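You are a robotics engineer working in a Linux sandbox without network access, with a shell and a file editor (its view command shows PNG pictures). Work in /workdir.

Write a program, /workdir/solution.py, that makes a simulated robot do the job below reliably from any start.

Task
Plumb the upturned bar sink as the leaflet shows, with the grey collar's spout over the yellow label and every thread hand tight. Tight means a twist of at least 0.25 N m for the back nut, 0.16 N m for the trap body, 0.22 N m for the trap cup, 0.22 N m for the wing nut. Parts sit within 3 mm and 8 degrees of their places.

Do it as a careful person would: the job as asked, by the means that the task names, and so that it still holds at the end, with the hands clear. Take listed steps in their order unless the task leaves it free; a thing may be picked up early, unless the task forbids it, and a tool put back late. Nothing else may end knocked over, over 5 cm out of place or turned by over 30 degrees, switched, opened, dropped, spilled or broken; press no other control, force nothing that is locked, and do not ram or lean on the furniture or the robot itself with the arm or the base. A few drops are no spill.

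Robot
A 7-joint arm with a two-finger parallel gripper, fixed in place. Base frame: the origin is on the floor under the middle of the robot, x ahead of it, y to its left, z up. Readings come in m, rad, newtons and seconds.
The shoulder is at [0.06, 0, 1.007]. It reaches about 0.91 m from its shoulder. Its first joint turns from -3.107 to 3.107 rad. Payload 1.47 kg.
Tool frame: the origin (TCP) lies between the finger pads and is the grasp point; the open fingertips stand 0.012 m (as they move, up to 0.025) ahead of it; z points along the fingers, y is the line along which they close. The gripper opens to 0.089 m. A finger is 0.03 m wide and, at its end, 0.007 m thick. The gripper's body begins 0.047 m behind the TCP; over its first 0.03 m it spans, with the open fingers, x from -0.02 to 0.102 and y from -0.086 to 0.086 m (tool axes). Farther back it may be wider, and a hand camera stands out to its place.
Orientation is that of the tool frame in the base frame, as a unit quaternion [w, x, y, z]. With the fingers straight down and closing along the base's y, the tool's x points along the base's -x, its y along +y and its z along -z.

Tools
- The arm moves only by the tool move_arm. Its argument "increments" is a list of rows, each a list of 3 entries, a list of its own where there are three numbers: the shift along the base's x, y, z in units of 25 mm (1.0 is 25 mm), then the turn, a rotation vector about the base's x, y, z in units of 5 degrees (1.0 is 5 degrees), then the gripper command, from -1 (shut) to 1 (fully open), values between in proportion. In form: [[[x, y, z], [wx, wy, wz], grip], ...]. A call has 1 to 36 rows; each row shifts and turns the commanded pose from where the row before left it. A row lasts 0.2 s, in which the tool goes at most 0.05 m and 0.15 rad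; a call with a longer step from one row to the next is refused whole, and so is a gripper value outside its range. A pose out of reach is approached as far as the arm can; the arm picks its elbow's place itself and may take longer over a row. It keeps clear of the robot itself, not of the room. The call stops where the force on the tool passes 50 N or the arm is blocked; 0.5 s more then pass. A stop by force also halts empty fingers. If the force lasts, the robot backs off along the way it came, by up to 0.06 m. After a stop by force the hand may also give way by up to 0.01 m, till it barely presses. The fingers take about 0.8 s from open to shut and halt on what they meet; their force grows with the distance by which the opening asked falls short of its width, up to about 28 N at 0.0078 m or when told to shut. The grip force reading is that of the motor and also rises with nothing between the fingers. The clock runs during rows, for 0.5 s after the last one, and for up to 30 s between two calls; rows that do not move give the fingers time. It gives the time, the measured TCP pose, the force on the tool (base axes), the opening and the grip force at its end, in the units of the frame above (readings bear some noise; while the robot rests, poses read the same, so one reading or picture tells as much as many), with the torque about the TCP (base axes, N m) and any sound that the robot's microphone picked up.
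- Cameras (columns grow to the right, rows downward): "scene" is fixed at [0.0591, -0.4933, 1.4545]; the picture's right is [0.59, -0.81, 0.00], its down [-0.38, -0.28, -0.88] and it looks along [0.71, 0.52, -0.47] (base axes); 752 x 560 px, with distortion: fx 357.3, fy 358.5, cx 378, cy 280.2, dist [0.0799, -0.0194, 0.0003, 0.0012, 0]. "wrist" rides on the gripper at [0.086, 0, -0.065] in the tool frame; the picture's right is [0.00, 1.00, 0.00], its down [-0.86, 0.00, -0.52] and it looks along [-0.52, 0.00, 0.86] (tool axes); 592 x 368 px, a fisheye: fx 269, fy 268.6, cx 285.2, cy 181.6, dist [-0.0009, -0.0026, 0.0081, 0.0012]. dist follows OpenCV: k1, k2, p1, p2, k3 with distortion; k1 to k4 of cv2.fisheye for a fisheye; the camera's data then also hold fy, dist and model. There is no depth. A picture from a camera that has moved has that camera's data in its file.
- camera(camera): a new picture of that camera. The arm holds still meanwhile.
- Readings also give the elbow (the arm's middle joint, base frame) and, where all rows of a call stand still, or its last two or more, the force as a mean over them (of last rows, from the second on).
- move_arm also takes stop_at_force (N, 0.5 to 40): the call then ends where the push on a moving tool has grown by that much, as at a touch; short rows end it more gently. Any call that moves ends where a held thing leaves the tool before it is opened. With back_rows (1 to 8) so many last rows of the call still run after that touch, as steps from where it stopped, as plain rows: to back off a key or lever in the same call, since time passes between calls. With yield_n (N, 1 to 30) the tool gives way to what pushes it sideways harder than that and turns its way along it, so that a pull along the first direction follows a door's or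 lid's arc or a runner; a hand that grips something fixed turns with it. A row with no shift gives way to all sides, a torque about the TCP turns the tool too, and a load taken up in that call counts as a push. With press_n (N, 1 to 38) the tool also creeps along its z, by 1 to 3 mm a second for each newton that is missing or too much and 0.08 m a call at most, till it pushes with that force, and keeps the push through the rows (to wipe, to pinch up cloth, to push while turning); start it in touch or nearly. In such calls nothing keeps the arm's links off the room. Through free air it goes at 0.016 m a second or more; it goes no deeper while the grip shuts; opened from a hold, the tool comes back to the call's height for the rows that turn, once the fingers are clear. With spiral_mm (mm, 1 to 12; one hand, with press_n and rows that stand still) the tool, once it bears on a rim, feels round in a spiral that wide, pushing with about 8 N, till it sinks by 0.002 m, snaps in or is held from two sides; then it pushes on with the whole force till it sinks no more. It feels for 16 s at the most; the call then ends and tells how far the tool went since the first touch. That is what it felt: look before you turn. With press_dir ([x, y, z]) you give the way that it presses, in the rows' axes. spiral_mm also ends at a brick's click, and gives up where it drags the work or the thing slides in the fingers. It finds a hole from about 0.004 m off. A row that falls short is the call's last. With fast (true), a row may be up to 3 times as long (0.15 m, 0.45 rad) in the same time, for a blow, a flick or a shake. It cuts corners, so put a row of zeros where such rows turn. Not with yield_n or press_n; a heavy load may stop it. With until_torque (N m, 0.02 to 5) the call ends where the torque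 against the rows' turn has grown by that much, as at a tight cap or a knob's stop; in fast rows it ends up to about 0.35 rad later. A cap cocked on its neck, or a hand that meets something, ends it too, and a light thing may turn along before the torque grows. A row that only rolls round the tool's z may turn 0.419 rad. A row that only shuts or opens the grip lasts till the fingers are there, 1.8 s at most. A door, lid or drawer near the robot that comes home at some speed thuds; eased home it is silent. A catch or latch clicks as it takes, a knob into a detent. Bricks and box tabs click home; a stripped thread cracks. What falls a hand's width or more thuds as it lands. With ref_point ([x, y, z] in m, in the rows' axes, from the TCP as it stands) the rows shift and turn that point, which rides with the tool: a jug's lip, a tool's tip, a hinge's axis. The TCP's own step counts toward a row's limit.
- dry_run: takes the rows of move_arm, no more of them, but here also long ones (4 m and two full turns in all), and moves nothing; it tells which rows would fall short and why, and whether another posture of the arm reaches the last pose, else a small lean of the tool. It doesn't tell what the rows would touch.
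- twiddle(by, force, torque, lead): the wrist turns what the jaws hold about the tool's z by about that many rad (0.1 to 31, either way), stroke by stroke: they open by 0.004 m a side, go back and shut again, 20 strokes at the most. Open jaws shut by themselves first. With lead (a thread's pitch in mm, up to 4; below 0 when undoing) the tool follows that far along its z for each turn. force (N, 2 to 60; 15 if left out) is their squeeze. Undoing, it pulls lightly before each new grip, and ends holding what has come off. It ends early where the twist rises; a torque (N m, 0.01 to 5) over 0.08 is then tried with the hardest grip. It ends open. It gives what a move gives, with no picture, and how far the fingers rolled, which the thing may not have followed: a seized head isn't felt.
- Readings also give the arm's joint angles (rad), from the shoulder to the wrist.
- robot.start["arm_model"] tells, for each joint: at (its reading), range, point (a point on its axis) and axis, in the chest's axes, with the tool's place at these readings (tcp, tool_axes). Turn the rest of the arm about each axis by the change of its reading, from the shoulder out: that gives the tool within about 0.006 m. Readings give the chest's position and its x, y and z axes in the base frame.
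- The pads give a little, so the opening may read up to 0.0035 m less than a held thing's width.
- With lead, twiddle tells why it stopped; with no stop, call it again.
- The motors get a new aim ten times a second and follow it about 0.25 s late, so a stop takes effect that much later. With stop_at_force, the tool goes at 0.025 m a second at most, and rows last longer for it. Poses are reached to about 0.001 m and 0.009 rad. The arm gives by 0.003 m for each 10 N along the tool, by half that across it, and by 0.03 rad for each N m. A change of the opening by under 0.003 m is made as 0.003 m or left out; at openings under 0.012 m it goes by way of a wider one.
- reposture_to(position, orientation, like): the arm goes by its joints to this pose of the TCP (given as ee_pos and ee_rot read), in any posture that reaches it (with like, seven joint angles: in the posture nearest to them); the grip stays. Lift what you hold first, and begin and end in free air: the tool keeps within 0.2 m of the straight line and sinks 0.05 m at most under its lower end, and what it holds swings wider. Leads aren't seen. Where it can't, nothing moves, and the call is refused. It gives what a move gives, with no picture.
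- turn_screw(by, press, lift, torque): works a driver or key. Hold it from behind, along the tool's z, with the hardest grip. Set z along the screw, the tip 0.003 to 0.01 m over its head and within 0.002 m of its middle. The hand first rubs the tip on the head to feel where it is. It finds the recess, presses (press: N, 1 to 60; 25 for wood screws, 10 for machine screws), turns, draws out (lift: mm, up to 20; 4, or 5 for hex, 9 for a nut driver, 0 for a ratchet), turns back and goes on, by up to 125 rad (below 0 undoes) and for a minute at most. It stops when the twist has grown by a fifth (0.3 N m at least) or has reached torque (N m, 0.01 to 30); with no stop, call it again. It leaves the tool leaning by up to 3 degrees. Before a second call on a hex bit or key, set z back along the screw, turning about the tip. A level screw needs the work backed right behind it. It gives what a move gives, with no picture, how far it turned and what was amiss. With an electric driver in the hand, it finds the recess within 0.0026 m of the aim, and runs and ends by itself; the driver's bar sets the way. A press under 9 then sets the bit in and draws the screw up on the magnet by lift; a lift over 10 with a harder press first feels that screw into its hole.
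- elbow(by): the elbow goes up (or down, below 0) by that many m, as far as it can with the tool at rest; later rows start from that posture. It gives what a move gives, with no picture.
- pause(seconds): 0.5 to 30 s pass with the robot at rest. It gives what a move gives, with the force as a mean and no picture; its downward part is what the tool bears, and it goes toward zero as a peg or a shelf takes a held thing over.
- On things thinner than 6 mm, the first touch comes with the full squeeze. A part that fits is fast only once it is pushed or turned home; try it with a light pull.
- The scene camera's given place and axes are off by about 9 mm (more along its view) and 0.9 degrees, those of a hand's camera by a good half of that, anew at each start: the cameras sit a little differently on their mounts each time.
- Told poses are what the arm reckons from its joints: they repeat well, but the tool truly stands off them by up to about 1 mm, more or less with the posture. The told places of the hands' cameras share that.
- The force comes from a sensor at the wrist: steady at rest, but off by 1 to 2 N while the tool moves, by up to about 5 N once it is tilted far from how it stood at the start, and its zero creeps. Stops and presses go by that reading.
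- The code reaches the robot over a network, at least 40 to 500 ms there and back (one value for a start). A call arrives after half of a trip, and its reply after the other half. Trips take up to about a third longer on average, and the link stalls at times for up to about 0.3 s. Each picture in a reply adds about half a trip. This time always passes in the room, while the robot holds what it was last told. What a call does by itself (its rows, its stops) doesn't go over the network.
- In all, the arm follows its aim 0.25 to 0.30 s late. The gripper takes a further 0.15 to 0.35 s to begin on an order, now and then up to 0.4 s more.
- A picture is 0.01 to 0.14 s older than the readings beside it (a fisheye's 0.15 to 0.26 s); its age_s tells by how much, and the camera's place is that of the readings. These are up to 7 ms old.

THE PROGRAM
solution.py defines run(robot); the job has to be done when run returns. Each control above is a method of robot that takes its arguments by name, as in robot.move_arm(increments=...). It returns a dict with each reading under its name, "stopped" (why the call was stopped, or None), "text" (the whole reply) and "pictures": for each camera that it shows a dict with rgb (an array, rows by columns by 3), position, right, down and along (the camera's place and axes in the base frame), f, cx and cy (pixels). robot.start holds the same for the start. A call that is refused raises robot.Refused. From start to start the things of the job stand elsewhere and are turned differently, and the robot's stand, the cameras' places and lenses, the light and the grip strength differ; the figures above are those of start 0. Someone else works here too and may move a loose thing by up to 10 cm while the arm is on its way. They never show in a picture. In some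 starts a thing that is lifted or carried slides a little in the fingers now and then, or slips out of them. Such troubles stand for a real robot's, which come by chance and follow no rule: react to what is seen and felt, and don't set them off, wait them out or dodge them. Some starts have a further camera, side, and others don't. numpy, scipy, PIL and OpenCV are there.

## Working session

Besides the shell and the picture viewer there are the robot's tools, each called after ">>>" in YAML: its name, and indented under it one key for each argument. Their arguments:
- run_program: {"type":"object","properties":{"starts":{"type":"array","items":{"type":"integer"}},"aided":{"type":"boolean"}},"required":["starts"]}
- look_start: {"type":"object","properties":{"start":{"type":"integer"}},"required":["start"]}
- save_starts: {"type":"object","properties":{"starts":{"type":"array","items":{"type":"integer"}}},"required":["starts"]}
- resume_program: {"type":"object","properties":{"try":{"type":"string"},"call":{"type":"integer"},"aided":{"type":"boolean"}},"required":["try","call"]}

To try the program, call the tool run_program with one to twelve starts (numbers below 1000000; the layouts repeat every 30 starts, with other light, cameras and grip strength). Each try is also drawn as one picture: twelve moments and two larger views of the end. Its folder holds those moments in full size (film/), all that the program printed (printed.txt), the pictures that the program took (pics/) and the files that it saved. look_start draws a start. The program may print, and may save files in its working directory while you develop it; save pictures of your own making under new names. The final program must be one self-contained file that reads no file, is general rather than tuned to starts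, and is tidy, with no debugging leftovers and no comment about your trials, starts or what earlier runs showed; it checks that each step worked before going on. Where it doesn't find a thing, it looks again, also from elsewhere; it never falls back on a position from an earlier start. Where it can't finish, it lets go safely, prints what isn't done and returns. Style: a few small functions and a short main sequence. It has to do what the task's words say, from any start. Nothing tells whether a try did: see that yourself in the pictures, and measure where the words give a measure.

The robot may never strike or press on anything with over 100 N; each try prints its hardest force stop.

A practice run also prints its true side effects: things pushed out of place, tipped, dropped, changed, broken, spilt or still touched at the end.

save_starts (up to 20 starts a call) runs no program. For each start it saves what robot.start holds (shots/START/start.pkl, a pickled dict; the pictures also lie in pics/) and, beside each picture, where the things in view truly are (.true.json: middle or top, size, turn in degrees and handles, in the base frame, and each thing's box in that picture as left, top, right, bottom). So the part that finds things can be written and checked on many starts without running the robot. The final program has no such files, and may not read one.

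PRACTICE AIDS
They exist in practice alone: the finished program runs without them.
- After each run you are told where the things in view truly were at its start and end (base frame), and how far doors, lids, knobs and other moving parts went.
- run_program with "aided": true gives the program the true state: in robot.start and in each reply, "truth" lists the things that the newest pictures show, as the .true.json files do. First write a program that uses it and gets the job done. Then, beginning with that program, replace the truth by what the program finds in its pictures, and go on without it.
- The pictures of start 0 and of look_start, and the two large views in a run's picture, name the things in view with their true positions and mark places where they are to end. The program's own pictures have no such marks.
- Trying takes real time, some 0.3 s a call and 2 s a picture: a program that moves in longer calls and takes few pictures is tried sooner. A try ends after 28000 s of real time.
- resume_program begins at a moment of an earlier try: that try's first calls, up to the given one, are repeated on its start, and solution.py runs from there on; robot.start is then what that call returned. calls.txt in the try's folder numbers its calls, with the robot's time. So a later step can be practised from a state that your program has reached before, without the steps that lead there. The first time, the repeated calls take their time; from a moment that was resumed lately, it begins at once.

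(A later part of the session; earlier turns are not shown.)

```bash
cd /workdir && cat src/3_arm.py && sed -n 1,200p src/1_model.py
```

```text
# ---------------------------------------------------------------- the arm

WRIST_LIMIT = 2.9       # of the last joint, either way
SQUEEZE = 0.011         # the fingers are told to shut by this much less than a part's width
CAMERA = (0.086, 0, -0.065)
CROSSING = 0.56         # the wrist keeps within this radius while the arm swings round


def tip(width):
    """How far the fingertips stand ahead of the TCP at an opening."""
    return np.sqrt(0.055 ** 2 - (width / 2 - 0.009) ** 2) - 0.0297


def hand_balls(width, tool):
    """Balls that cover the fingers, the gripper and the camera at a tool pose, each as its middle and radius."""
    finger = [(x, width / 2 + y, z, radius) for x in (-0.011, 0, 0.011) for y, z, radius in (
        (0.004, tip(width) - 0.004, 0.004), (0.006, tip(width) - 0.018, 0.007), (0.013, -0.02, 0.012), (0.029, -0.04, 0.013))]
    body = [(0, 0.035, -0.075, 0.03), (0, 0, -0.13, 0.045), (0.045, 0, -0.1, 0.025), (0.086, 0, -0.085, 0.027)]
    balls = np.vstack([np.array(finger + body) * (1, side, 1, 1) for side in (1, -1)])
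    return np.c_[carry(tool, balls[:, :3]), balls[:, 3]]


class Arm:
    """The robot, with the pose that it was last told (aim) and the one that it reads (pose)."""

    def __init__(self, robot):
        self.robot, start = robot, robot.start
        model, chest = start["arm_model"], frame(start["chest position"])
        chest[:3, :3] = np.transpose(start["chest axes"])
        self.zero, self.limits = np.array(model["at"]), np.array(model["range"]).T
        self.pivots, self.axes = carry(chest, model["point"]), unit(np.array(model["axis"]) @ chest[:3, :3].T)
        self.tool = frame(carry(chest, model["tcp"]))
        self.tool[:3, :3] = chest[:3, :3] @ np.transpose(model["tool_axes"])
        self.width = start["opening"]
        self.read(start)
        self.aim = self.pose

    def read(self, reply):
        w, x, y, z = reply["ee_rot"]
        self.pose = frame(reply["ee_pos"])
        self.pose[:3, :3] = Rotation.from_quat([x, y, z, w]).as_matrix()
        self.joints, self.opening = np.array(reply["joint angles"]), reply["opening"]
        self.twist, self.stopped = reply["torque"][2], reply["stopped"]
        self.holds = reply["grip_force"] > 0.7 and self.opening > 0.002

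    def chain(self, joints):
        """The tool's pose, and each joint's pivot and axis."""
        pose, pivots, axes = np.eye(4), [], []
        turns = Rotation.from_rotvec(self.axes * (joints - self.zero)[:, None]).as_matrix()
        for turn, pivot, axis in zip(turns, self.pivots, self.axes):
            pivots.append(carry(pose, pivot))
            axes.append(pose[:3, :3] @ axis)
            pose = pose @ np.vstack([np.c_[turn, pivot - turn @ pivot], (0, 0, 0, 1)])
        return pose @ self.tool, np.array(pivots), np.array(axes)

    def bearing(self, pos):
        return np.arctan2(*(pos[:2] - self.pivots[0, :2])[::-1])

    def outwards(self, pose, by):
        return frame(by * unit(pose[:2, 3] - self.pivots[0, :2])) @ pose

    def posture(self, goal, joints=None):
        """Joint angles for a pose, near to some others or else with the elbow up, or None."""
        if joints is None:
            bearing = self.bearing(goal[:3, 3])
            side = np.sign(np.sin(np.arctan2(goal[1, 2], goal[0, 2]) - bearing))
            joints = np.array([bearing, 0.3, 0, 1.5, 0, 1, wrap(bearing - heading(goal))] if goal[2, 2] < -0.3 else
                              [bearing - 0.5 * side, 0.6, 0, 2.1, 1.6 * side, 1.6, -2.8 * side])
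        for _ in range(40):
            pose, pivots, axes = self.chain(joints)
            error = between(pose, goal) * (1, 1, 1, 0.3, 0.3, 0.3)
            if norm(error) < 0.0005:
                return joints
            rates = np.r_[np.cross(axes, pose[:3, 3] - pivots).T, 0.3 * axes.T] * (1, 1, 0, 1, 1, 1, 1)
            change = rates.T @ np.linalg.solve(rates @ rates.T + 1e-4 * np.eye(6), error)
            joints = np.clip(joints + change * min(1, 0.4 / abs(change).max()), *self.limits)
        return None

    def reaches(self, goal):
        """Whether a pose can be held with something to spare in the arm's length and in the wrist."""
        postures = (self.posture(self.outwards(goal, by)) for by in (0.008, 0))
        return all(joints is not None and abs(joints[6]) < WRIST_LIMIT + 0.05 and joints[5] > 0.15 for joints in postures)

    def balls(self, goal, width, joints=None):
        """Balls that cover the hand and the forearm at a pose, with the arm in about some posture."""
        pose, pivots, axes = self.chain(self.posture(goal) if joints is None else joints)
        pivots += (goal - pose)[:3, 3]
        spans = (pivots[3:5], pivots[5] + np.outer((-0.05, 0.05), axes[5]), carry(goal, [(0, 0, -0.15), (0, 0, -0.27)]))
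        links = np.vstack([np.linspace(*span, 6) for span in spans])
        return np.vstack([hand_balls(width, goal), np.c_[links, np.full(len(links), 0.045)]])

    def send(self, shift, turn, count, still=0, **options):
        """Shift and turn the aim in some equal rows, then stand still for some. Tells whether the call was stopped."""
        grip = float(np.clip(self.width / 0.0444 - 1, -1, 1))
        row = [(np.divide(shift, count) / 0.025).tolist(), (np.degrees(turn) / count / 5).tolist(), grip]
        self.read(self.robot.move_arm(increments=[row] * count + [[[0, 0, 0], [0, 0, 0], grip]] * still, **options))
        if self.stopped or "press_n" in options:
            self.aim = self.pose
        else:
            self.aim = frame(self.aim[:3, 3]) @ nudge(np.r_[shift, turn]) @ frame(-self.aim[:3, 3]) @ self.aim
        return bool(self.stopped)

    def go(self, goal, width=None, step=0.04, still=0, **options):
        """Move straight to a pose. Tells whether the call was stopped."""
        self.width = self.width if width is None else width
        shift, turn = np.split(between(self.aim, goal), 2)
        count = int(np.clip(np.ceil(max(norm(shift) / step, norm(turn) / 0.13)), 1, 36 - still))
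        return self.send(shift, turn, count, still, **options)

    def move(self, goal, width=None, **options):
        """Move straight through free air, downwards ready to stop at a touch, and once more if the hand ends a little off."""
        if goal[2, 3] < self.aim[2, 3] - 0.002:
            options.setdefault("stop_at_force", 8)
        for _ in range(2):
            stopped = self.go(goal, width, **options)
            miss = norm((goal - self.pose)[:3, 3])
            if miss < 0.0016 and not stopped:
                return
            self.aim = self.pose
            if stopped or miss > 0.012:
                raise Trouble(f"the hand did not get through ({self.stopped})")

    def feel(self, goal, force=4.0, step=0.003):
        """Move slowly until the pose or a touch. Tells whether it touched."""
        return self.go(goal, step=step, stop_at_force=force)

    def grip(self, width):
        self.go(self.aim, width, still=2)

    def clamp(self, width, curved=False):
        """Shut the fingers on a thing. Tells whether something of that width is between them; a curved wall is
        thinner between the corners of leaning fingers."""
        self.grip(max(width - SQUEEZE, 0))
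        return self.holds and self.opening < width + 0.005 and (curved or self.opening > width - 0.005)

    def roll(self, angle, rate=0.4, lead=0.0, **options):
        """Turn the upright hand clockwise as seen from above, by rate in each row, sinking by lead for each rad.
        Gives how far it turned."""
        yaw, wrist = heading(self.pose), self.joints[6]
        self.send((0, 0, -lead * angle), (0, 0, -angle), int(np.clip(np.ceil(abs(angle) / rate), 1, 36)), **options)
        about = self.joints[6] - wrist
        return about + wrap(yaw - heading(self.pose) - about)

    def settle(self, goal, point):
        """Creep until a point that rides with the tool stands where it does at the goal."""
        for _ in range(4):
            error = carry(goal, point) - carry(self.pose, point)
            if norm(error[:2]) < 0.0004:
                break
            self.send(0.6 * error, (0, 0, 0), 1, still=1)
        self.aim = goal

    def way_up(self, pose, height):
        """Poses that lead from a pose up to a height, drawing in as far as the arm's length asks."""
        way = [pose]
        while way[-1][2, 3] < height - 0.001:
            near_limit = self.posture(self.outwards(way[-1], 0.1)) is None
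            above = raised(way[-1], min(height - way[-1][2, 3], 0.07 if near_limit else 1))
            way.append(next((p for p in (self.outwards(above, -by) for by in np.arange(0, 0.12, 0.01))
                             if self.posture(self.outwards(p, 0.008)) is not None), above))
        wrist = norm(carry(way[-1], (0, 0, -0.2))[:2] - self.pivots[0, :2])
        return way[1:] + [self.outwards(way[-1], CROSSING - wrist)] * int(wrist > CROSSING + 0.005)

    def swing(self, goal, joints, splits=2):
        """Go to a pose by the joints, in two halves if the robot finds no way at once."""
        x, y, z, w = Rotation.from_matrix(goal[:3, :3]).as_quat()
        try:
            self.read(self.robot.reposture_to(position=goal[:3, 3].tolist(), orientation=[w, x, y, z], like=joints.tolist()))
        except self.robot.Refused:
            if not splits:
                raise Trouble("the arm finds no way there") from None
            middle = (self.joints + joints) / 2
            half_way = self.chain(middle)[0]
            self.swing(raised(half_way, (goal - half_way)[2, 3]), middle, splits - 1)
            self.swing(goal, joints, splits - 1)
        self.aim = self.pose if self.stopped else goal
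        if self.stopped:
            raise Trouble(f"a move was stopped ({self.stopped})")

    def travel(self, goal, height, width=None):
        """Rise to a height, swing over and come down to a pose, ready to stop at a touch."""
        for pose in self.way_up(self.aim, height):
            self.move(pose)
        first, *rest = [goal, *self.way_up(goal, height)][::-1]
        joints = self.posture(first)
        if joints is None:
            raise Trouble("a pose is out of reach")
        self.swing(first, joints)
        for pose in rest or [goal]:
            self.move(pose, width, stop_at_force=8)
"""Plumb an upturned bar sink as its leaflet shows, by the wrist camera and by touch.

Poses are 4 x 4 matrices in the base frame; lengths are in m, angles in rad.
"""
from contextlib import suppress
from dataclasses import dataclass, replace
from functools import partial
from itertools import islice, product

import cv2
import numpy as np
from numpy.linalg import inv, norm
from scipy.optimize import least_squares
from scipy.spatial import ConvexHull
from scipy.spatial.transform import Rotation


class Trouble(Exception):
    """A step did not work."""


# ---------------------------------------------------------------- geometry

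def frame(pos, yaw=0.0, pitch=0.0, roll=0.0):
    pose = np.eye(4)
    pose[:3, :3] = Rotation.from_euler("ZYX", [yaw, pitch, roll]).as_matrix()
    pose[:len(pos), 3] = pos
    return pose


def hand(pos, yaw, tilt=0.0, roll=0.0):
    """A tool pose: fingers down, the camera on the side of yaw, leaning back by tilt."""
    return frame(pos, yaw, -tilt, np.pi + roll)


def leaning(lean, x, z=0.0, spin=0.0):
    """The frame of a thing that has its foot at x and z, is spun about its axis and leans towards x."""
    return frame((x, 0, z), 0, lean) @ frame((), spin)


def nudge(change):
    """The pose made of a shift and a rotation vector."""
    pose = frame(change[:3])
    pose[:3, :3] = Rotation.from_rotvec(change[3:]).as_matrix()
    return pose


def between(start, end):
    """The shift and the rotation vector that lead from one pose to another."""
    return np.r_[(end - start)[:3, 3], Rotation.from_matrix(end[:3, :3] @ start[:3, :3].T).as_rotvec()]


def raised(pose, by):
    return frame((0, 0, by)) @ pose


def carry(pose, points):
    return np.asarray(points) @ pose[:3, :3].T + pose[:3, 3]


def unit(vectors):
    return vectors / (norm(vectors, axis=-1, keepdims=True) + 1e-12)


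def wrap(angle):
    return (angle + np.pi) % (2 * np.pi) - np.pi


def heading(pose):
    return np.arctan2(pose[1, 0], pose[0, 0])


def slant_of(pose):
    return np.arcsin(min(norm(pose[2, :2]), 1))


def grid(centre, reach, cell, z=0.0):
    steps = np.arange(-round(reach / cell), round(reach / cell) + 1) * cell
    x, y = np.meshgrid(steps + centre[0], steps + centre[1])
    return np.dstack([x, y, np.full_like(x, z)])


def outside(boxes, points):
    """Distance in plan from rounded boxes, each (x, y, half length, half width, rounding)."""
    gaps = []
    for x, y, half_x, half_y, rounding in boxes:
        beyond = abs(points[..., :2] - (x, y)) - (half_x, half_y)
        gaps.append(norm(np.maximum(beyond, 0), axis=-1) + np.minimum(beyond.max(-1), 0) - rounding)
    return np.min(gaps, axis=0)


def disc(radius, x=0.0):
    return [(x, 0, 0, 0, radius)]


# An outline has one row for each point of an edge: the point, its tangent, the side that it is seen from
# and, where the point lies on the axis of a rod, the rod's radius.

UP, DOWN, OUT, IN = (0, 1), (0, -1), (1, 0), (-1, 0)


def circle(radius, z, side=UP):
    """A level circle that is seen from one side."""
    angles = np.linspace(0, 2 * np.pi, 60, endpoint=False)
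    out = np.c_[np.cos(angles), np.sin(angles), 0 * angles]
    return np.hstack([radius * out + (0, 0, z), np.cross((0, 0, 1), out), side[0] * out + (0, 0, side[1]), 0 * out[:, :1]])


def line(start, end, z, count):
    start, end = np.r_[start, z], np.r_[end, z]
    return np.hstack([np.linspace(start, end, count), np.tile([*unit(end - start), 0, 0, 1, 0], (count, 1))])


def rod(start, end, radius, count):
    axis = unit(np.subtract(end, start))
    return np.array([[*point, *(side * axis), 0, 0, 0, radius] for point in np.linspace(start, end, count) for side in (1, -1)])


def rectangle(x0, x1, half, z, corner, count):
    return np.vstack([line((x0 + corner, y), (x1 - corner, y), z, count) for y in (-half, half)]
                     + [line((x, corner - half), (x, half - corner), z, count) for x in (x0, x1)])


def ring(radius, bore, height):
    """The edges of a flat ring, as its rounded corners show them."""
    return np.vstack([circle(radius, height), circle(bore, height - 0.0004), circle(radius, 0.0003, OUT), circle(bore, 0.0005, IN)])


def flanks(radius, foot, top):
    return rod((0, 0, foot + 0.002), (0, 0, top - 0.002), radius, round((top - foot) / 0.003))


def pipe_end(radius, bore, z, side):
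    return np.vstack([circle(radius, z, OUT), circle(radius, z, side), circle(bore, z, side)])


def stub(radius, end, count):
    """A pipe that sticks out of a round part."""
    return np.vstack([rod((0, 0, 0.034), (0, 0, end - 0.002), radius, count), circle(radius, end, OUT)])


def placed(outline, pose):
    rot = pose[:3, :3].T
    return np.hstack([carry(pose, outline[:, :3]), outline[:, 3:6] @ rot, outline[:, 6:9] @ rot, outline[:, 9:]])


# ---------------------------------------------------------------- the things of the job

TABLE = 0.74
FLANGE = 0.744
RAILS = 0.756
BOWL_TOP = 0.84

# Brightness, red over blue and green over both, as logarithms against the table's colour: middle and spread.
COLOURS = {
    "table": ((0, 0, 0), (9, 0.12, 9)),
    "blue": ((0, -0.7, 0), (9, 0.3, 9)),
    "red": ((0, 1.15, -0.27), (9, 0.5, 0.14)),
    "brass": ((0, 1.35, 0.34), (9, 0.85, 0.24)),
    "yellow": ((0.2, 1.35, 0.44), (0.5, 0.5, 0.16)),
    "wood": ((0, 0.78, 0.06), (9, 0.25, 0.06)),
    "white": ((0.4, 0.3, 0), (0.7, 0.13, 0.08)),
    "steel": ((0.2, 0.27, 0), (9, 0.13, 0.08)),
    "grey": ((-0.2, 0.19, 0), (0.7, 0.09, 0.08)),
    "black": ((-0.9, 0.35, 0), (0.45, 0.3, 0.1)),
}
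PALE = ("white", "steel", "grey")       # these do not stand out against the sink


@dataclass(eq=False)
class Shape:
    """How a thing looks and what room it takes, in its own frame."""
    name: str
    colour: str
    boxes: list                 # its plan
    height: float
    levels: tuple = (0,)        # heights at which the plan is looked for
    bore: float = 0.0
    period: float = 0.0         # the turn after which it looks the same, 0 if round
    outline: np.ndarray = None
    origin: float = 0.0         # height of its frame over what it lies on

    @property
    def radius(self):
        return max(np.hypot(abs(x) + half_x, abs(y) + half_y) + rounding for x, y, half_x, half_y, rounding in self.boxes)

    def yaws(self, step):
        return np.arange(0, self.period, step) if self.period else [0]


@dataclass(eq=False)
class Part(Shape):
    """A shape that is picked up."""
    width: float = 0.0          # between the fingers
    tips: float = 0.0           # height of the fingertips in its frame
    grip_x: float = 0.0
    sides: tuple = (0,)         # 0: it is taken across its width; 1 or -1: by its wall on that side
    along: bool = False         # the fingers have to lie along its x
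    spare_grips: tuple = ()     # for a tight spot, each as grip_x, the hand's turn against its x, and width
    becomes: Shape = None       # if it is not upright: what it is once the hand has tipped it
```

```bash
cd /workdir && cat dev/show.py dev/rings.py dev/first3.py dev/build.py dev/shim.py; python3 dev/rings.py 064; grep -n "camera" runs/064_start379/log.txt | head -60
```

```text
# show.py RUN size n1 n2 ... : wrist pictures by call number (centre crop if size<368)
from off import *
M={m['n']:m for m in meta(sys.argv[1])}; ims=[]; k=float(sys.argv[2])
for n in sys.argv[3:]:
    m=M[int(n)]; im=Image.open(m['file']).convert('RGB')
    if k>1: w=592/k/2;h=368/k/2; im=im.crop((296-w,190-h,296+w,190+h)).resize((592,368),Image.BICUBIC)
    ImageDraw.Draw(im).text((3,3),n+' '+m['who'],fill='yellow'); ims.append(im)
save(ims,min(len(ims),3 if len(ims)!=4 else 2))
import glob,re,sys
for f in sorted(glob.glob(f'/workdir/runs/{sys.argv[1]}*/log.txt')):
    o=[]; first=True
    for l in open(f):
        if 'reach_past>feel' in l: o.append('| '+('TOUCH' if 'STOP' in l else 'ok')); first=True
        if l.startswith('## hook') and first: o.append('tips%.1f past%.1f'%tuple(map(float,re.search(r'tips=(\S+) past=(\S+)',l).groups()))); first=False
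        if l.startswith('## push') and ('seal' in l or 'gasket' in l): o.append('%.0f'%float(l.split('=')[-1]))
        if l.startswith('@@') and ('seal' in l or 'gasket' in l): o.append('@@')
    print(f.split('/')[3],*o)
STEPS[3:]=[]
import glob,sys
s=''.join(open(f).read() for f in sorted(glob.glob('/workdir/src/[0-9]_*.py')))
open('/workdir/dev/sol.py','w').write(s)
if len(sys.argv)>1:
    for f in sys.argv[2:]: s+='\n\n'+open(f).read()
    open('/workdir/solution.py','w').write(s)
import time as _time, traceback as _tb
_T={'meta':[], 'last':{}, 'n':0, 'things':[]}
_log=open('log.txt','w')
def _w(*a):
    print(*a,file=_log); _log.flush()
def _truth(shape,pose):
    c=[t for t in _T['things'] if t['name'] in shape.name or shape.name in t['name']]
    if not c: return None
    t=min(c,key=lambda t:norm(np.array(t['centre'])-pose[:3,3]) if pose is not None else -t['centre'][2])
    return t
def _origin(t):
    c=np.array(t['centre'],float); y=np.radians(t['yaw']); u=np.array([np.cos(y),np.sin(y),0]); v=np.array([-u[1],u[0],0])
    if t['name']=='bar sink': return c-0.035*u-(0,0,0.078),y
    if t['name']=='overflow collar': return c+0.014*u-(0,0,0.009),y+np.pi
    if t['name']=='trap body': return (c-0.016*u-0.008*v,y+np.pi/2) if t['tilt']>45 else (c-0.016*v-(0,0,0.037),y+np.pi)
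    return c-(0,0,t['size'][2]/2),y
def _form(k): return next((f.index(k) for f in FORMS.values() if k in f),0)
def note(tag,shape,pose,**k):
    s=f"## {tag} {shape.name} "+' '.join(f'{a}={np.round(b,2).tolist()}' for a,b in k.items())
    if tag=='fitted':
        _R.camera(camera='wrist') if _T['aided'] else None
        s+=' '+' | '.join(f"{t['name']} {t['centre']} {t['yaw']} {t['tilt']}" for t in _T['things'] if t['name'] in shape.name or t['name']=='bar sink')
        s+=f" t={_T.get('time')} n={_T['n']}"
    elif tag not in('stroke','push'):
        t=_truth(shape,pose); s+=f" at {np.round(pose[:3,3],4)} yaw {np.degrees(heading(pose)):.1f}"
        if t:
            o,y=_origin(t); s+=f" ERR {np.round(1000*(pose[:3,3]-o),1)} {np.degrees(wrap(heading(pose)-y)):.1f} tilt {t['tilt']}"
    _w(s)
class _Spy:
    def __init__(s,r): s.r=r; s.start=r.start; s.Refused=r.Refused
    def __getattr__(s,name):
        def call(**k):
            who='>'.join(f.name for f in _tb.extract_stack()[:-1] if f.name in globals() and f.name not in('run','_run','fit','put_on','fetch','finish','_pick') or f.name in('travel','settle','survey','feel','grip','roll'))
            try: r=getattr(s.r,name)(**k)
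            except s.Refused as e: _w('REFUSED',who,name,e); raise
            _T['n']+=1; _T['last']=r
            if name=='camera':
                _T['things']=r.get('truth',[]); _w(_T['n'],who,'camera')
                b=_T.get('bench'); h=b and b.held
                _T['meta'].append(dict(n=_T['n'],who=who,truth=_T['things'],mount=b and b.mount.copy(),pose=b and b.arm.pose.copy(),opening=b and b.arm.opening,white=b and b.white_point,
                    held=h and (h.part.name,_form(h.part),h.inside.copy()),poses=b and {(k.name,_form(k)):v.copy() for k,v in b.poses.items()}))
                import pickle; pickle.dump(_T['meta'],open('meta.pkl','wb'))
                return r
            _T['time']=r['time']
            w,x,y,z=r['ee_rot']; R=Rotation.from_quat([x,y,z,w]).as_matrix()
            extra=[l for l in r['text'].split('\n') if l.split(':')[0] not in ('time','ee_pos','ee_rot','wrist_force','torque','opening','grip_force','joint angles','elbow','chest position','chest axes','mean force','stopped','joints allow a turn about the tool\'s z of') and l!=r['stopped']]
            _w(_T['n'],f"{r['time']}",who,name[:3],*[a for a in k if a in('press_n','spiral_mm')],r['ee_pos'],f"y{np.arctan2(R[1,0],R[0,0]):.2f} t{np.degrees(np.arccos(np.clip(-R[2,2],-1,1))):.0f} j{r['joint angles'][6]:.2f} F{r['wrist_force']} T{r['torque'][2]} o{r['opening']} g{r['grip_force']}",('STOP '+r['stopped'][:110]) if r['stopped'] else '',*extra)
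            return r
        return call
_run=run
_init=Bench.__init__
def _i(s,arm): _init(s,arm); _T['bench']=s
Bench.__init__=_i
_pick=pick_up
def pick_up(bench,step):
    _pick(bench,step)
    if _T['aided']: _R.camera(camera='wrist'); note('took',bench.held.part,bench.arm.pose@bench.held.inside)
def print(*a,**k):
    import builtins
    builtins.print(*a,**k)
    if 'file' not in k: _w('@@',*a)
def run(robot):
    global _R
    _R=_Spy(robot); _T['aided']='truth' in robot.start
    _run(_R)
064_start323 | ok tips2.4 past4.6 51 51 -1 | ok tips2.5 past5.1 27 -1 | ok tips2.6 past4.8 10 -1
064_start371 | ok tips2.7 past4.9 51 -0 | ok tips2.8 past5.2 31 -1 | ok tips3.1 past4.4 12 -1
064_start372 | ok tips2.3 past4.8 51 -0 | ok tips2.4 past4.4 28 -1 | ok tips2.9 past4.9 -0
064_start379 | ok tips2.9 past4.1 51 52 -0 | ok tips3.1 past4.4 28 18 23 17 @@ 29 18 28 18 @@ 28 29 28 -0 | ok tips3.1 past3.7 12 0
064_start382 | ok tips2.8 past5.3 52 56 49 -0 | ok tips3.0 past4.9 29 0 | ok tips3.1 past4.0 1
064_start385 | ok tips3.1 past3.8 52 0 | ok tips3.2 past4.2 28 29 0 | ok tips3.3 past3.7 0
064_start386 | ok tips2.8 past4.7 51 -0 | ok tips2.9 past4.3 29 -0 0
064_start388 | ok tips2.6 past4.4 52 -0 | ok tips2.5 past4.5 28 16 -0 | ok tips2.9 past6.0 15 11 7 1
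3:3 survey camera
6:6 survey camera
9:9 survey camera
12:12 survey camera
15:15 survey camera
18:18 survey camera
21:21 survey camera
24:24 survey camera
27:27 survey camera
30:30 survey camera
33:33 survey camera
36:36 survey camera
40:40 survey camera
58:46 pick_up>pick_up>hover camera
68:55 pick_up camera
77:61 line_up>sight_post camera
93:73 look_again>sight_post camera
96:75 look_again>sight_post camera
107:84 note camera
116:92  camera
118:94  camera
120:96  camera
125:101 pick_up>pick_up>hover camera
131:106 pick_up camera
140:112 line_up>sight_post camera
156:124 look_again>sight_post camera
159:126 look_again>sight_post camera
166:131 note camera
176:140 pick_up>pick_up>hover camera
182:145 pick_up camera
193:153 line_up>sight_post camera
217:173 look_again>sight_post camera
220:175 look_again>sight_post camera
333:274 note camera
342:282 pick_up>pick_up>hover camera
351:290 pick_up camera
363:299 line_up>sight_post camera
380:310 look_again>sight_post camera
403:329 note camera
408:333  camera
410:335  camera
412:337  camera
419:344 pick_up>pick_up>hover camera
428:352 pick_up camera
448:369 pick_up>pick_up>hover camera
456:376 pick_up camera
466:383 line_up>sight_post camera
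478:391 look_again>sight_post camera
483:395 aim_spout camera
492:403 aim_spout camera
494:404 note camera
502:411 pick_up>pick_up>hover camera
515:423 pick_up camera
527:432 line_up>sight_post camera
547:446 look_again>sight_post camera
583:476 survey camera
586:479 survey camera
589:482 survey camera
592:485 survey camera
595:488 survey camera
```

```bash
cd /workdir && sed -n 200,350p src/1_model.py; sed -n 360,403p runs/064_start379/log.txt | cut -c1-220; grep -n "look_again>sight_post camera" runs/064_start379/log.txt | tr '\n' ' '; cd dev; python3 show.py 064_start379 1.6 290 299 310 423 432 446
```

```text
    becomes: Shape = None       # if it is not upright: what it is once the hand has tipped it
    laid: np.ndarray = None     # the frame of that in this one
    tilt: float = 0.0           # of the hand that takes it for that
    crown: np.ndarray = None    # its round top edges, if it hides the mouth that it goes on

    @property
    def soft(self):
        return 0 not in self.sides


@dataclass
class Step:
    """Where a part goes. Heights are those of the part's foot."""
    part: Part
    post: float                 # place of the stud or the tail along the sink's x
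    mouth: np.ndarray           # outline of what it goes over or into
    rim: float                  # height of that mouth
    rests: float                # where it stops when lowered
    seat: float                 # where it ends
    yaw: float = None           # its turn against the sink, if that matters
    turn: float = 0.0           # length of its thread
    twist: float = 0.0          # torque to tighten it to
    push: float = None          # opening of the fingers that push it home

    @property
    def plan(self):
        """The room that the fitted part takes in the sink's frame; one with a spout is turned half round."""
        if self.yaw is None:
            return disc(self.part.radius, self.post)
        return [(-x, -y, half_x, half_y, rounding + 0.004) for x, y, half_x, half_y, rounding in self.part.boxes]


def rubber(name, colour, bore, height):
    return Part(name, colour, disc(0.029), height, (height,), bore, outline=ring(0.029, bore, height - 0.0007),
                width=0.058, tips=0.001, sides=(1, -1))


LABEL_EDGE = rectangle(-0.069, -0.047, 0.02, 0.1002, 0.002, 10)
FLANGE_EDGE = rectangle(-0.1147, 0.1847, 0.1147, 0.0027, 0.03, 30)
TAIL_EDGE = circle(0.01775, 0.156)
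NECK_EDGE = np.vstack([circle(0.0221, 0.0735), circle(0.0167, 0.0734)])
BODY_EDGE = np.vstack([NECK_EDGE, circle(0.0278, 0.0575, OUT), rod((0, -0.036, 0.0425), (0, -0.058, 0.0425), 0.0155, 12)])
TUBE_EDGE = np.vstack([circle(0.0159, 0.075), circle(0.01275, 0.075)])
CUP_EDGE = circle(0.0283, 0.052)

SINK = Shape("sink", "steel", [(0.035, 0, 0.135, 0.1, 0.015)], 0.004, (0.003,), period=2 * np.pi,
             outline=np.vstack([TAIL_EDGE, LABEL_EDGE, FLANGE_EDGE]))
LABEL = Shape("label", "yellow", [(-0.058, 0, 0.011, 0.02, 0)], 0.1, (0.1,))
BOWL = Shape("bowl", "steel", [(0, 0, 0.047, 0.047, 0.05)], 0.1)
REST = Shape("seal rest", "wood", [(0, 0, 0.075, 0.075, 0)], 0.004, (0.008,), period=np.pi / 2)
TRACK = 0.038       # from the rest's middle to that of each pair of rails
REST_RAILS = [(0, track + y, 0.07, 0.003, 0) for track in (-TRACK, TRACK) for y in (-0.012, 0.012)]
LEAFLET = Shape("leaflet", "white", [(0, 0, 0.21, 0.011, 0)], 0.03, (0.01,), period=np.pi)

WASHER = Part("blue washer", "blue", disc(0.021), 0.004, (0.004,), 0.0045, outline=ring(0.0208, 0.0045, 0.0034),
              width=0.042, tips=-0.002)
DISC = Part("clamp disc", "steel", disc(0.022), 0.009, (0.001, 0.009), outline=ring(0.0216, 0.0053, 0.0089),
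            width=0.044, tips=0.002)
WING_NUT = Part("wing nut", "brass", disc(0.009) + [(0, 0, 0.02, 0.002, 0)], 0.02, (0.005, 0.015), period=np.pi,
                outline=np.vstack([ring(0.0085, 0.0049, 0.011)] + [line((0.013 * x, y), (0.019 * x, y), 0.018, 6)
                                                                   for x in (-1, 1) for y in (-0.002, 0.002)]),
                width=0.018, tips=0.004, along=True)
GASKETS = [rubber(f"{which} black gasket", "black", 0.022, 0.005) for which in ("lower", "upper")]
COLLAR = Part("overflow collar", "grey", disc(0.028) + [(0.04, 0, 0.016, 0.0085, 0)], 0.018, (0.002, 0.016), 0.022,
              period=2 * np.pi, width=0.056, tips=0.004, sides=(0, 1, -1),
              outline=np.vstack([ring(0.028, 0.0218, 0.017), placed(stub(0.0085, 0.056, 15), leaning(np.pi / 2, 0, 0.009))]))
NUT = Part("back nut", "white", disc(0.028), 0.012, (0.001, 0.012), 0.0215, outline=ring(0.028, 0.0218, 0.0109),
           width=0.056, tips=0.0025)
BODY = Part("trap body", "white", disc(0.028) + [(0, -0.04, 0.015, 0.0205, 0)], 0.074, (0.03, 0.055),
            period=2 * np.pi, outline=BODY_EDGE, width=0.0453, tips=0.061, crown=NECK_EDGE)
SEAL = rubber("red seal", "red", 0.0235, 0.004)
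TUBE = Part("dip tube", "grey", disc(0.016), 0.075, (0.002, 0.04, 0.075),
            outline=np.vstack([TUBE_EDGE, circle(0.0159, 0, OUT)]), width=0.0318, tips=0.055, crown=TUBE_EDGE)
CUP = Part("trap cup", "white", disc(0.029), 0.057, (0.002, 0.052), width=0.057, tips=0.035,
           outline=np.vstack([CUP_EDGE, circle(0.0283, 0, OUT)]), crown=CUP_EDGE)


def fallen(part, edges, lie, boxes, height, **rest):
    """A part as it lies when it is not upright; unless laid says otherwise, the hand tips it the whole way back."""
    usual = dict(period=2 * np.pi, along=True, width=part.width, becomes=part, laid=lie)
    return Part(part.name, part.colour, boxes, height, outline=placed(edges, lie), **usual | rest)


def lying_body(spin, origin=0.028):
    """The body on its side, with its spout spun by so much from straight down."""
    spout = [(0.0135, 0.045 * np.sign(spin), 0.015, 0.0155, 0)] * bool(spin)
    return fallen(BODY, WHOLE_BODY, leaning(np.pi / 2, -0.029, 0, np.pi / 2 + spin),
                  [(0, 0, 0.029, 0.028, 0), (0.037, 0, 0.008, 0.0225, 0)] + spout, 0.029,
                  origin=origin, tips=-0.011, grip_x=0.047, spare_grips=((-0.022, 0, 0.057), (0.008, np.pi / 2, 0.074)))


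def lying_wing_nut(lean, x, z):
    """The wing nut on its side, with its foot at x and z."""
    return fallen(WING_NUT, WHOLE_WING_NUT, leaning(lean, x, z, np.pi / 2), [(-0.0045, 0, 0.007, 0.009, 0), (0.003, 0, 0.006, 0.02, 0)],
                  0.022, levels=(0.009,), width=0.04, tips=0.002, grip_x=0.007, spare_grips=((-0.001, np.pi / 2, 0.021),),
                  tilt=-0.35, laid=leaning(1.57, x, z, np.pi / 2))


WHOLE_BODY = np.vstack([pipe_end(0.0227, 0.0168, 0.074, UP), flanks(0.0227, 0.06, 0.074), circle(0.0283, 0.058, OUT),
                        flanks(0.028, 0, 0.058), pipe_end(0.028, 0.022, 0, DOWN),
                        placed(stub(0.0155, 0.0605, 25), frame((0, 0, 0.0425), 0, 0, np.pi / 2))])
WHOLE_CUP = np.vstack([circle(0.025, 0.057, OUT), flanks(0.0285, 0, 0.051), pipe_end(0.0285, 0.023, 0, DOWN)])
WHOLE_TUBE = np.vstack([pipe_end(0.0159, 0.01275, 0.075, UP), flanks(0.0159, 0, 0.075), pipe_end(0.0159, 0.01275, 0, DOWN)])
WHOLE_DISC = np.vstack([pipe_end(0.0216, 0.0053, 0.009, UP), pipe_end(0.0216, 0.0053, 0, DOWN)])
WHOLE_WING_NUT = np.vstack([pipe_end(0.0085, 0.0049, 0, DOWN), circle(0.0085, 0.011, OUT)]
                           + [placed(rectangle(*span, 0.008, 0.001, 0.001, 15), frame((0, 0, 0.0116), 0, 0, -np.pi / 2))
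                              for span in ((-0.0196, -0.0077), (0.0077, 0.0196))])

LYING_BODY, STILTED_BODY = lying_body(-1.36), lying_body(0, 0.0605)
PROPPED_BODY = fallen(BODY, WHOLE_BODY, leaning(0.68, -0.028, 0.018, np.pi / 2), [(0, 0, 0.036, 0.022, 0.006)], 0.073,
                      levels=(0.033, 0.053), width=0.057, tips=0.042)
UPTURNED_BODY = fallen(BODY, WHOLE_BODY, leaning(2.72, -0.01, 0.077, np.pi / 2), disc(0.029), 0.08, levels=(0.045, 0.075),
                       width=0.057, tips=0.051, becomes=STILTED_BODY, laid=leaning(1.15, 0.002, 0.0505))
HEADSTANDING_BODY = fallen(BODY, WHOLE_BODY, leaning(np.pi, 0, 0.074), disc(0.029), 0.074, levels=(0.045, 0.074), width=0.057,
                           tips=0.053, spare_grips=((0, np.pi / 2, 0.057),), becomes=LYING_BODY, laid=leaning(1.3, 0, 0.045))
LYING_CUP = fallen(CUP, WHOLE_CUP, leaning(np.pi / 2, -0.026), [(0, 0, 0.026, 0.0285, 0), (0.028, 0, 0.003, 0.025, 0)], 0.029,
                   origin=0.0285, tips=-0.011, grip_x=0.024, spare_grips=((-0.02, 0, 0.057), (0.0025, np.pi / 2, 0.057)),
                   laid=leaning(1.38, -0.026))
UPTURNED_CUP = fallen(CUP, WHOLE_CUP, leaning(np.pi, 0, 0.057), disc(0.029), 0.057, levels=(0.057,), bore=0.02, period=0,
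                      along=False, tips=0.031, becomes=LYING_CUP, laid=leaning(1.3, 0, 0.03))
LYING_TUBE = fallen(TUBE, WHOLE_TUBE, leaning(np.pi / 2, -0.0375), [(0, 0, 0.0375, 0.016, 0)], 0.016, period=np.pi,
                    origin=0.016, tips=-0.009, grip_x=0.033, spare_grips=((0, 0, 0.0318), (0, np.pi / 2, 0.075)))
STANDING_DISC = fallen(DISC, WHOLE_DISC, leaning(np.pi / 2, -0.0045), [(0, 0, 0.0045, 0.022, 0)], 0.022, levels=(0, 0.01),
                       period=np.pi, origin=0.022, tips=-0.012, spare_grips=((-0.018, 0, 0.044),), laid=leaning(0.85, -0.014, -0.012))

# The ways in which a part may lie about, the usual one first.
FORMS = {part: [part] for part in (WASHER, SEAL, *GASKETS, NUT, COLLAR)} | {
    DISC: [DISC, STANDING_DISC],
    CUP: [CUP, LYING_CUP, UPTURNED_CUP],
    BODY: [LYING_BODY, BODY, lying_body(1.36), PROPPED_BODY, UPTURNED_BODY, HEADSTANDING_BODY, STILTED_BODY],
    WING_NUT: [WING_NUT, lying_wing_nut(2.23, -0.0075, 0.014), lying_wing_nut(1.57, -0.0095, 0.0095)],
    TUBE: [TUBE, LYING_TUBE]}

STUD = 0.145
ON_TAIL = dict(post=0, mouth=TAIL_EDGE, rim=0.896)
ON_STUD = dict(post=STUD, mouth=FLANGE_EDGE, rim=0.774)
ON_NECK = dict(post=0, mouth=placed(NECK_EDGE, frame((0, 0, 0.142))), rim=0.956)
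STEPS = [
    Step(WASHER, **ON_STUD, rests=0.747, seat=0.744, push=0.022),
    Step(DISC, **ON_STUD, rests=0.748, seat=0.748, push=0.022),
    Step(WING_NUT, **ON_STUD, rests=0.7645, seat=0.757, turn=38.0, twist=0.32),
    Step(GASKETS[0], **ON_TAIL, rests=0.896, seat=0.840, push=0.048),
    Step(COLLAR, **ON_TAIL, rests=0.845, seat=0.845, yaw=3.16),
    Step(GASKETS[1], **ON_TAIL, rests=0.896, seat=0.863, push=0.048),
    Step(NUT, **ON_TAIL, rests=0.875, seat=0.868, turn=19.0, twist=0.36),
    Step(BODY, **ON_TAIL, rests=0.889, seat=0.882, yaw=3.22, turn=19.0, twist=0.26),
    Step(SEAL, **ON_NECK, rests=0.956, seat=0.940, push=0.051),
    Step(TUBE, **ON_NECK, rests=0.9065, seat=0.9065, push=0.02),
    Step(CUP, 0, placed(TUBE_EDGE, frame((0, 0, 0.1665))), 0.9815, rests=0.9535, seat=0.944, turn=19.0, twist=0.32),
]

297 535.4 line_up>sight_post>bring rep [0.5384, 0.2154, 0.9622] y-1.46 t0 j1.89 F[0.4, 0.4, -0.8] T-0.02 o0.0123 g25.1 
## way sink j=[0.02, 0.0, -0.02, -0.0, 0.01, -0.0, -0.01] at [0.5379 0.2154 0.9618] yaw -83.8 ERR [ 16.9  52.2 221.8] -86.8 tilt 0
298 536.4 line_up>sight_post>bring mov [0.5384, 0.2153, 0.9622] y-1.46 t0 j1.89 F[0.3, 0.4, -0.8] T-0.02 o0.0123 g25.6 
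299 line_up>sight_post camera
## track sink share=1.0 at [0.5214 0.164  0.74  ] yaw 3.1 ERR [0.4 0.8 0. ] 0.1 tilt 0
## hold lower black gasket  at [0.5162 0.2121 0.941 ] yaw -83.3 ERR [ 0.2  0.1 -0.5] 175.7 tilt 0
## plan lower black gasket share=0.53 shift=[-1.33, 0.06, -0.01] at [0.5159 0.2134 0.941 ] yaw -83.3 ERR [-0.1  1.4 -0.5] 175.7 tilt 0
300 540.0 line_up mov [0.5363, 0.1647, 0.9471] y-1.47 t14 j1.89 F[0.3, 0.1, -1.1] T-0.01 o0.0123 g24.9 
301 541.3 line_up mov [0.5361, 0.1644, 0.934] y-1.47 t14 j1.89 F[0.2, 0.3, -0.9] T-0.03 o0.0123 g25.3 
302 542.5 line_up>settle mov [0.5362, 0.1649, 0.9341] y-1.47 t14 j1.89 F[0.2, 0.0, -1.0] T-0.02 o0.0123 g24.9 
303 545.0 hook_on>feel mov [0.5364, 0.1652, 0.9234] y-1.47 t14 j1.89 F[0.3, -0.2, -0.2] T-0.02 o0.0123 g24.9 STOP stopped in row 8: the force on the tool changed by as much as was asked; the commanded pose now lies on th
## hook lower black gasket tips=2.87 past=4.13 at [0.5194 0.164  0.8975] yaw -83.7 ERR [  3.4 -48.  -44. ] 175.3 tilt 0
304 546.5 hook_on mov [0.5383, 0.1653, 0.9235] y-1.47 t14 j1.90 F[-2.1, -1.0, 0.4] T-0.01 o0.0123 g25.1 
305 547.7 hook_on>feel mov [0.5383, 0.1653, 0.9235] y-1.47 t14 j1.90 F[0.3, -0.2, -0.8] T-0.02 o0.0123 g25.3 STOP stopped in row 2: the force on the tool changed by as much as was asked; the commanded pose now lies on th
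## hook lower black gasket tips=3.02 past=4.13 at [0.5216 0.1642 0.8975] yaw -83.7 ERR [  5.6 -47.8 -44. ] 175.3 tilt 0
306 549.5 let_go>grip mov [0.5391, 0.1649, 0.9246] y-1.47 t14 j1.89 F[0.9, 0.4, 1.7] T-0.05 o0.0224 g0.1 
## way sink low=[] j=[0.41, 0.02, -0.06, 2.22, -0.1, 0.66, 1.89] at [0.4743 0.1472 0.966 ] yaw 19.6 ERR [-46.7 -16.  226. ] 16.6 tilt 0
307 550.8 look_again>sight_post>bring>travel mov [0.5398, 0.1655, 0.9763] y-1.47 t14 j1.88 F[0.3, -0.1, -0.7] T-0.02 o0.0224 g0.0 
308 553.9 look_again>sight_post>bring>travel rep [0.4743, 0.1475, 0.9757] y0.34 t0 j0.01 F[0.6, -0.2, -0.6] T-0.03 o0.0224 g0.1 
309 555.2 look_again>sight_post>bring>travel mov [0.4743, 0.1467, 0.9661] y0.34 t0 j0.01 F[0.1, 0.1, -0.6] T-0.02 o0.0224 g0.0 
310 look_again>sight_post camera
## track sink share=0.88 at [0.5209 0.1632 0.74  ] yaw 2.8 ERR [-0.1  0.1  0. ] -0.2 tilt 0
311 556.7 push_home>roll mov [0.4747, 0.1478, 0.9664] y0.35 t0 j0.00 F[0.4, 0.2, -0.6] T-0.02 o0.0224 g0.0 
312 560.3 push_home mov [0.5209, 0.1631, 0.9346] y0.34 t0 j-0.01 F[0.3, 0.0, -0.5] T-0.02 o0.0484 g0.1 
313 563.4 push_home>feel mov [0.5214, 0.1636, 0.9192] y0.34 t1 j-0.02 F[-1.5, -0.9, 3.4] T0.0 o0.0476 g0.1 STOP stopped in row 11: the force on the tool changed by as much as was asked; the commanded pose now lies on the
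## push lower black gasket over=50.93
314 565.1 push_home mov [0.5203, 0.1629, 0.933] y0.34 t1 j0.00 F[0.5, -0.1, -0.7] T-0.03 o0.0595 g0.1 
315 566.7 push_home>roll mov [0.5203, 0.163, 0.933] y1.91 t1 j-1.56 F[0.6, 0.2, -0.3] T-0.03 o0.0595 g0.1 
316 568.1 push_home mov [0.5201, 0.1629, 0.9327] y1.91 t1 j-1.56 F[0.2, 0.1, -0.5] T-0.03 o0.0476 g0.1 
317 569.6 push_home mov [0.5214, 0.1631, 0.9341] y1.91 t0 j-1.57 F[0.6, 0.0, -0.3] T-0.02 o0.0476 g0.0 
318 570.8 push_home>settle mov [0.5213, 0.1631, 0.934] y1.91 t0 j-1.57 F[0.4, 0.1, -0.4] T-0.02 o0.0476 g0.1 
319 574.2 push_home>feel mov [0.5269, 0.1652, 0.9188] y1.91 t1 j-1.57 F[0.4, 0.1, -0.5] T-0.02 o0.0553 g0.1 STOP stopped in row 13: the force on the tool changed by as much as was asked; the commanded pose now lies on th
## push lower black gasket over=51.76
320 576.0 push_home mov [0.5207, 0.1633, 0.9345] y1.91 t0 j-1.57 F[0.3, 0.5, -0.7] T-0.02 o0.0601 g0.0 
321 577.3 push_home>roll mov [0.5209, 0.1628, 0.9344] y1.14 t0 j-0.79 F[0.4, -0.1, -0.7] T-0.02 o0.0601 g0.0 
322 579.1 push_home mov [0.5208, 0.1628, 0.9344] y1.14 t0 j-0.80 F[0.5, 0.4, -0.8] T-0.02 o0.048 g0.1 
323 580.3 push_home>settle mov [0.5208, 0.1628, 0.9344] y1.14 t0 j-0.80 F[0.3, 0.2, -0.5] T-0.03 o0.048 g0.0 
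324 581.6 push_home>settle mov [0.5217, 0.1638, 0.9343] y1.14 t0 j-0.80 F[0.4, 0.5, -0.5] T-0.02 o0.048 g0.0 
325 582.8 push_home>settle mov [0.5208, 0.1626, 0.9344] y1.14 t0 j-0.80 F[0.5, 0.1, -0.6] T-0.02 o0.048 g0.1 
326 584.0 push_home>settle mov [0.5208, 0.1643, 0.9343] y1.14 t0 j-0.79 F[0.7, 0.3, -0.3] T-0.02 o0.048 g0.0 
327 590.7 push_home>feel mov [0.5223, 0.1633, 0.8677] y1.14 t0 j-0.81 F[-9.4, -5.4, 25.2] T0.07 o0.0504 g8.0 
## push lower black gasket over=-0.16
328 592.8 push_home mov [0.5206, 0.1634, 0.9335] y1.14 t0 j-0.80 F[0.6, 0.2, -0.5] T-0.03 o0.0605 g0.2 
329 note camera
93:73 look_again>sight_post camera 96:75 look_again>sight_post camera 156:124 look_again>sight_post camera 159:126 look_again>sight_post camera 217:173 look_again>sight_post camera 220:175 look_again>sight_post camera 380:310 look_again>sight_post camera 478:391 look_again>sight_post camera 547:446 look_again>sight_post camera 610:497 look_again>sight_post camera 672:546 look_again>sight_post camera 781:637 look_again>sight_post camera 908:746 look_again>sight_post camera 997:819 look_again>sight_post camera 1061:871 look_again>sight_post camera 1118:917 look_again>sight_post camera 
```

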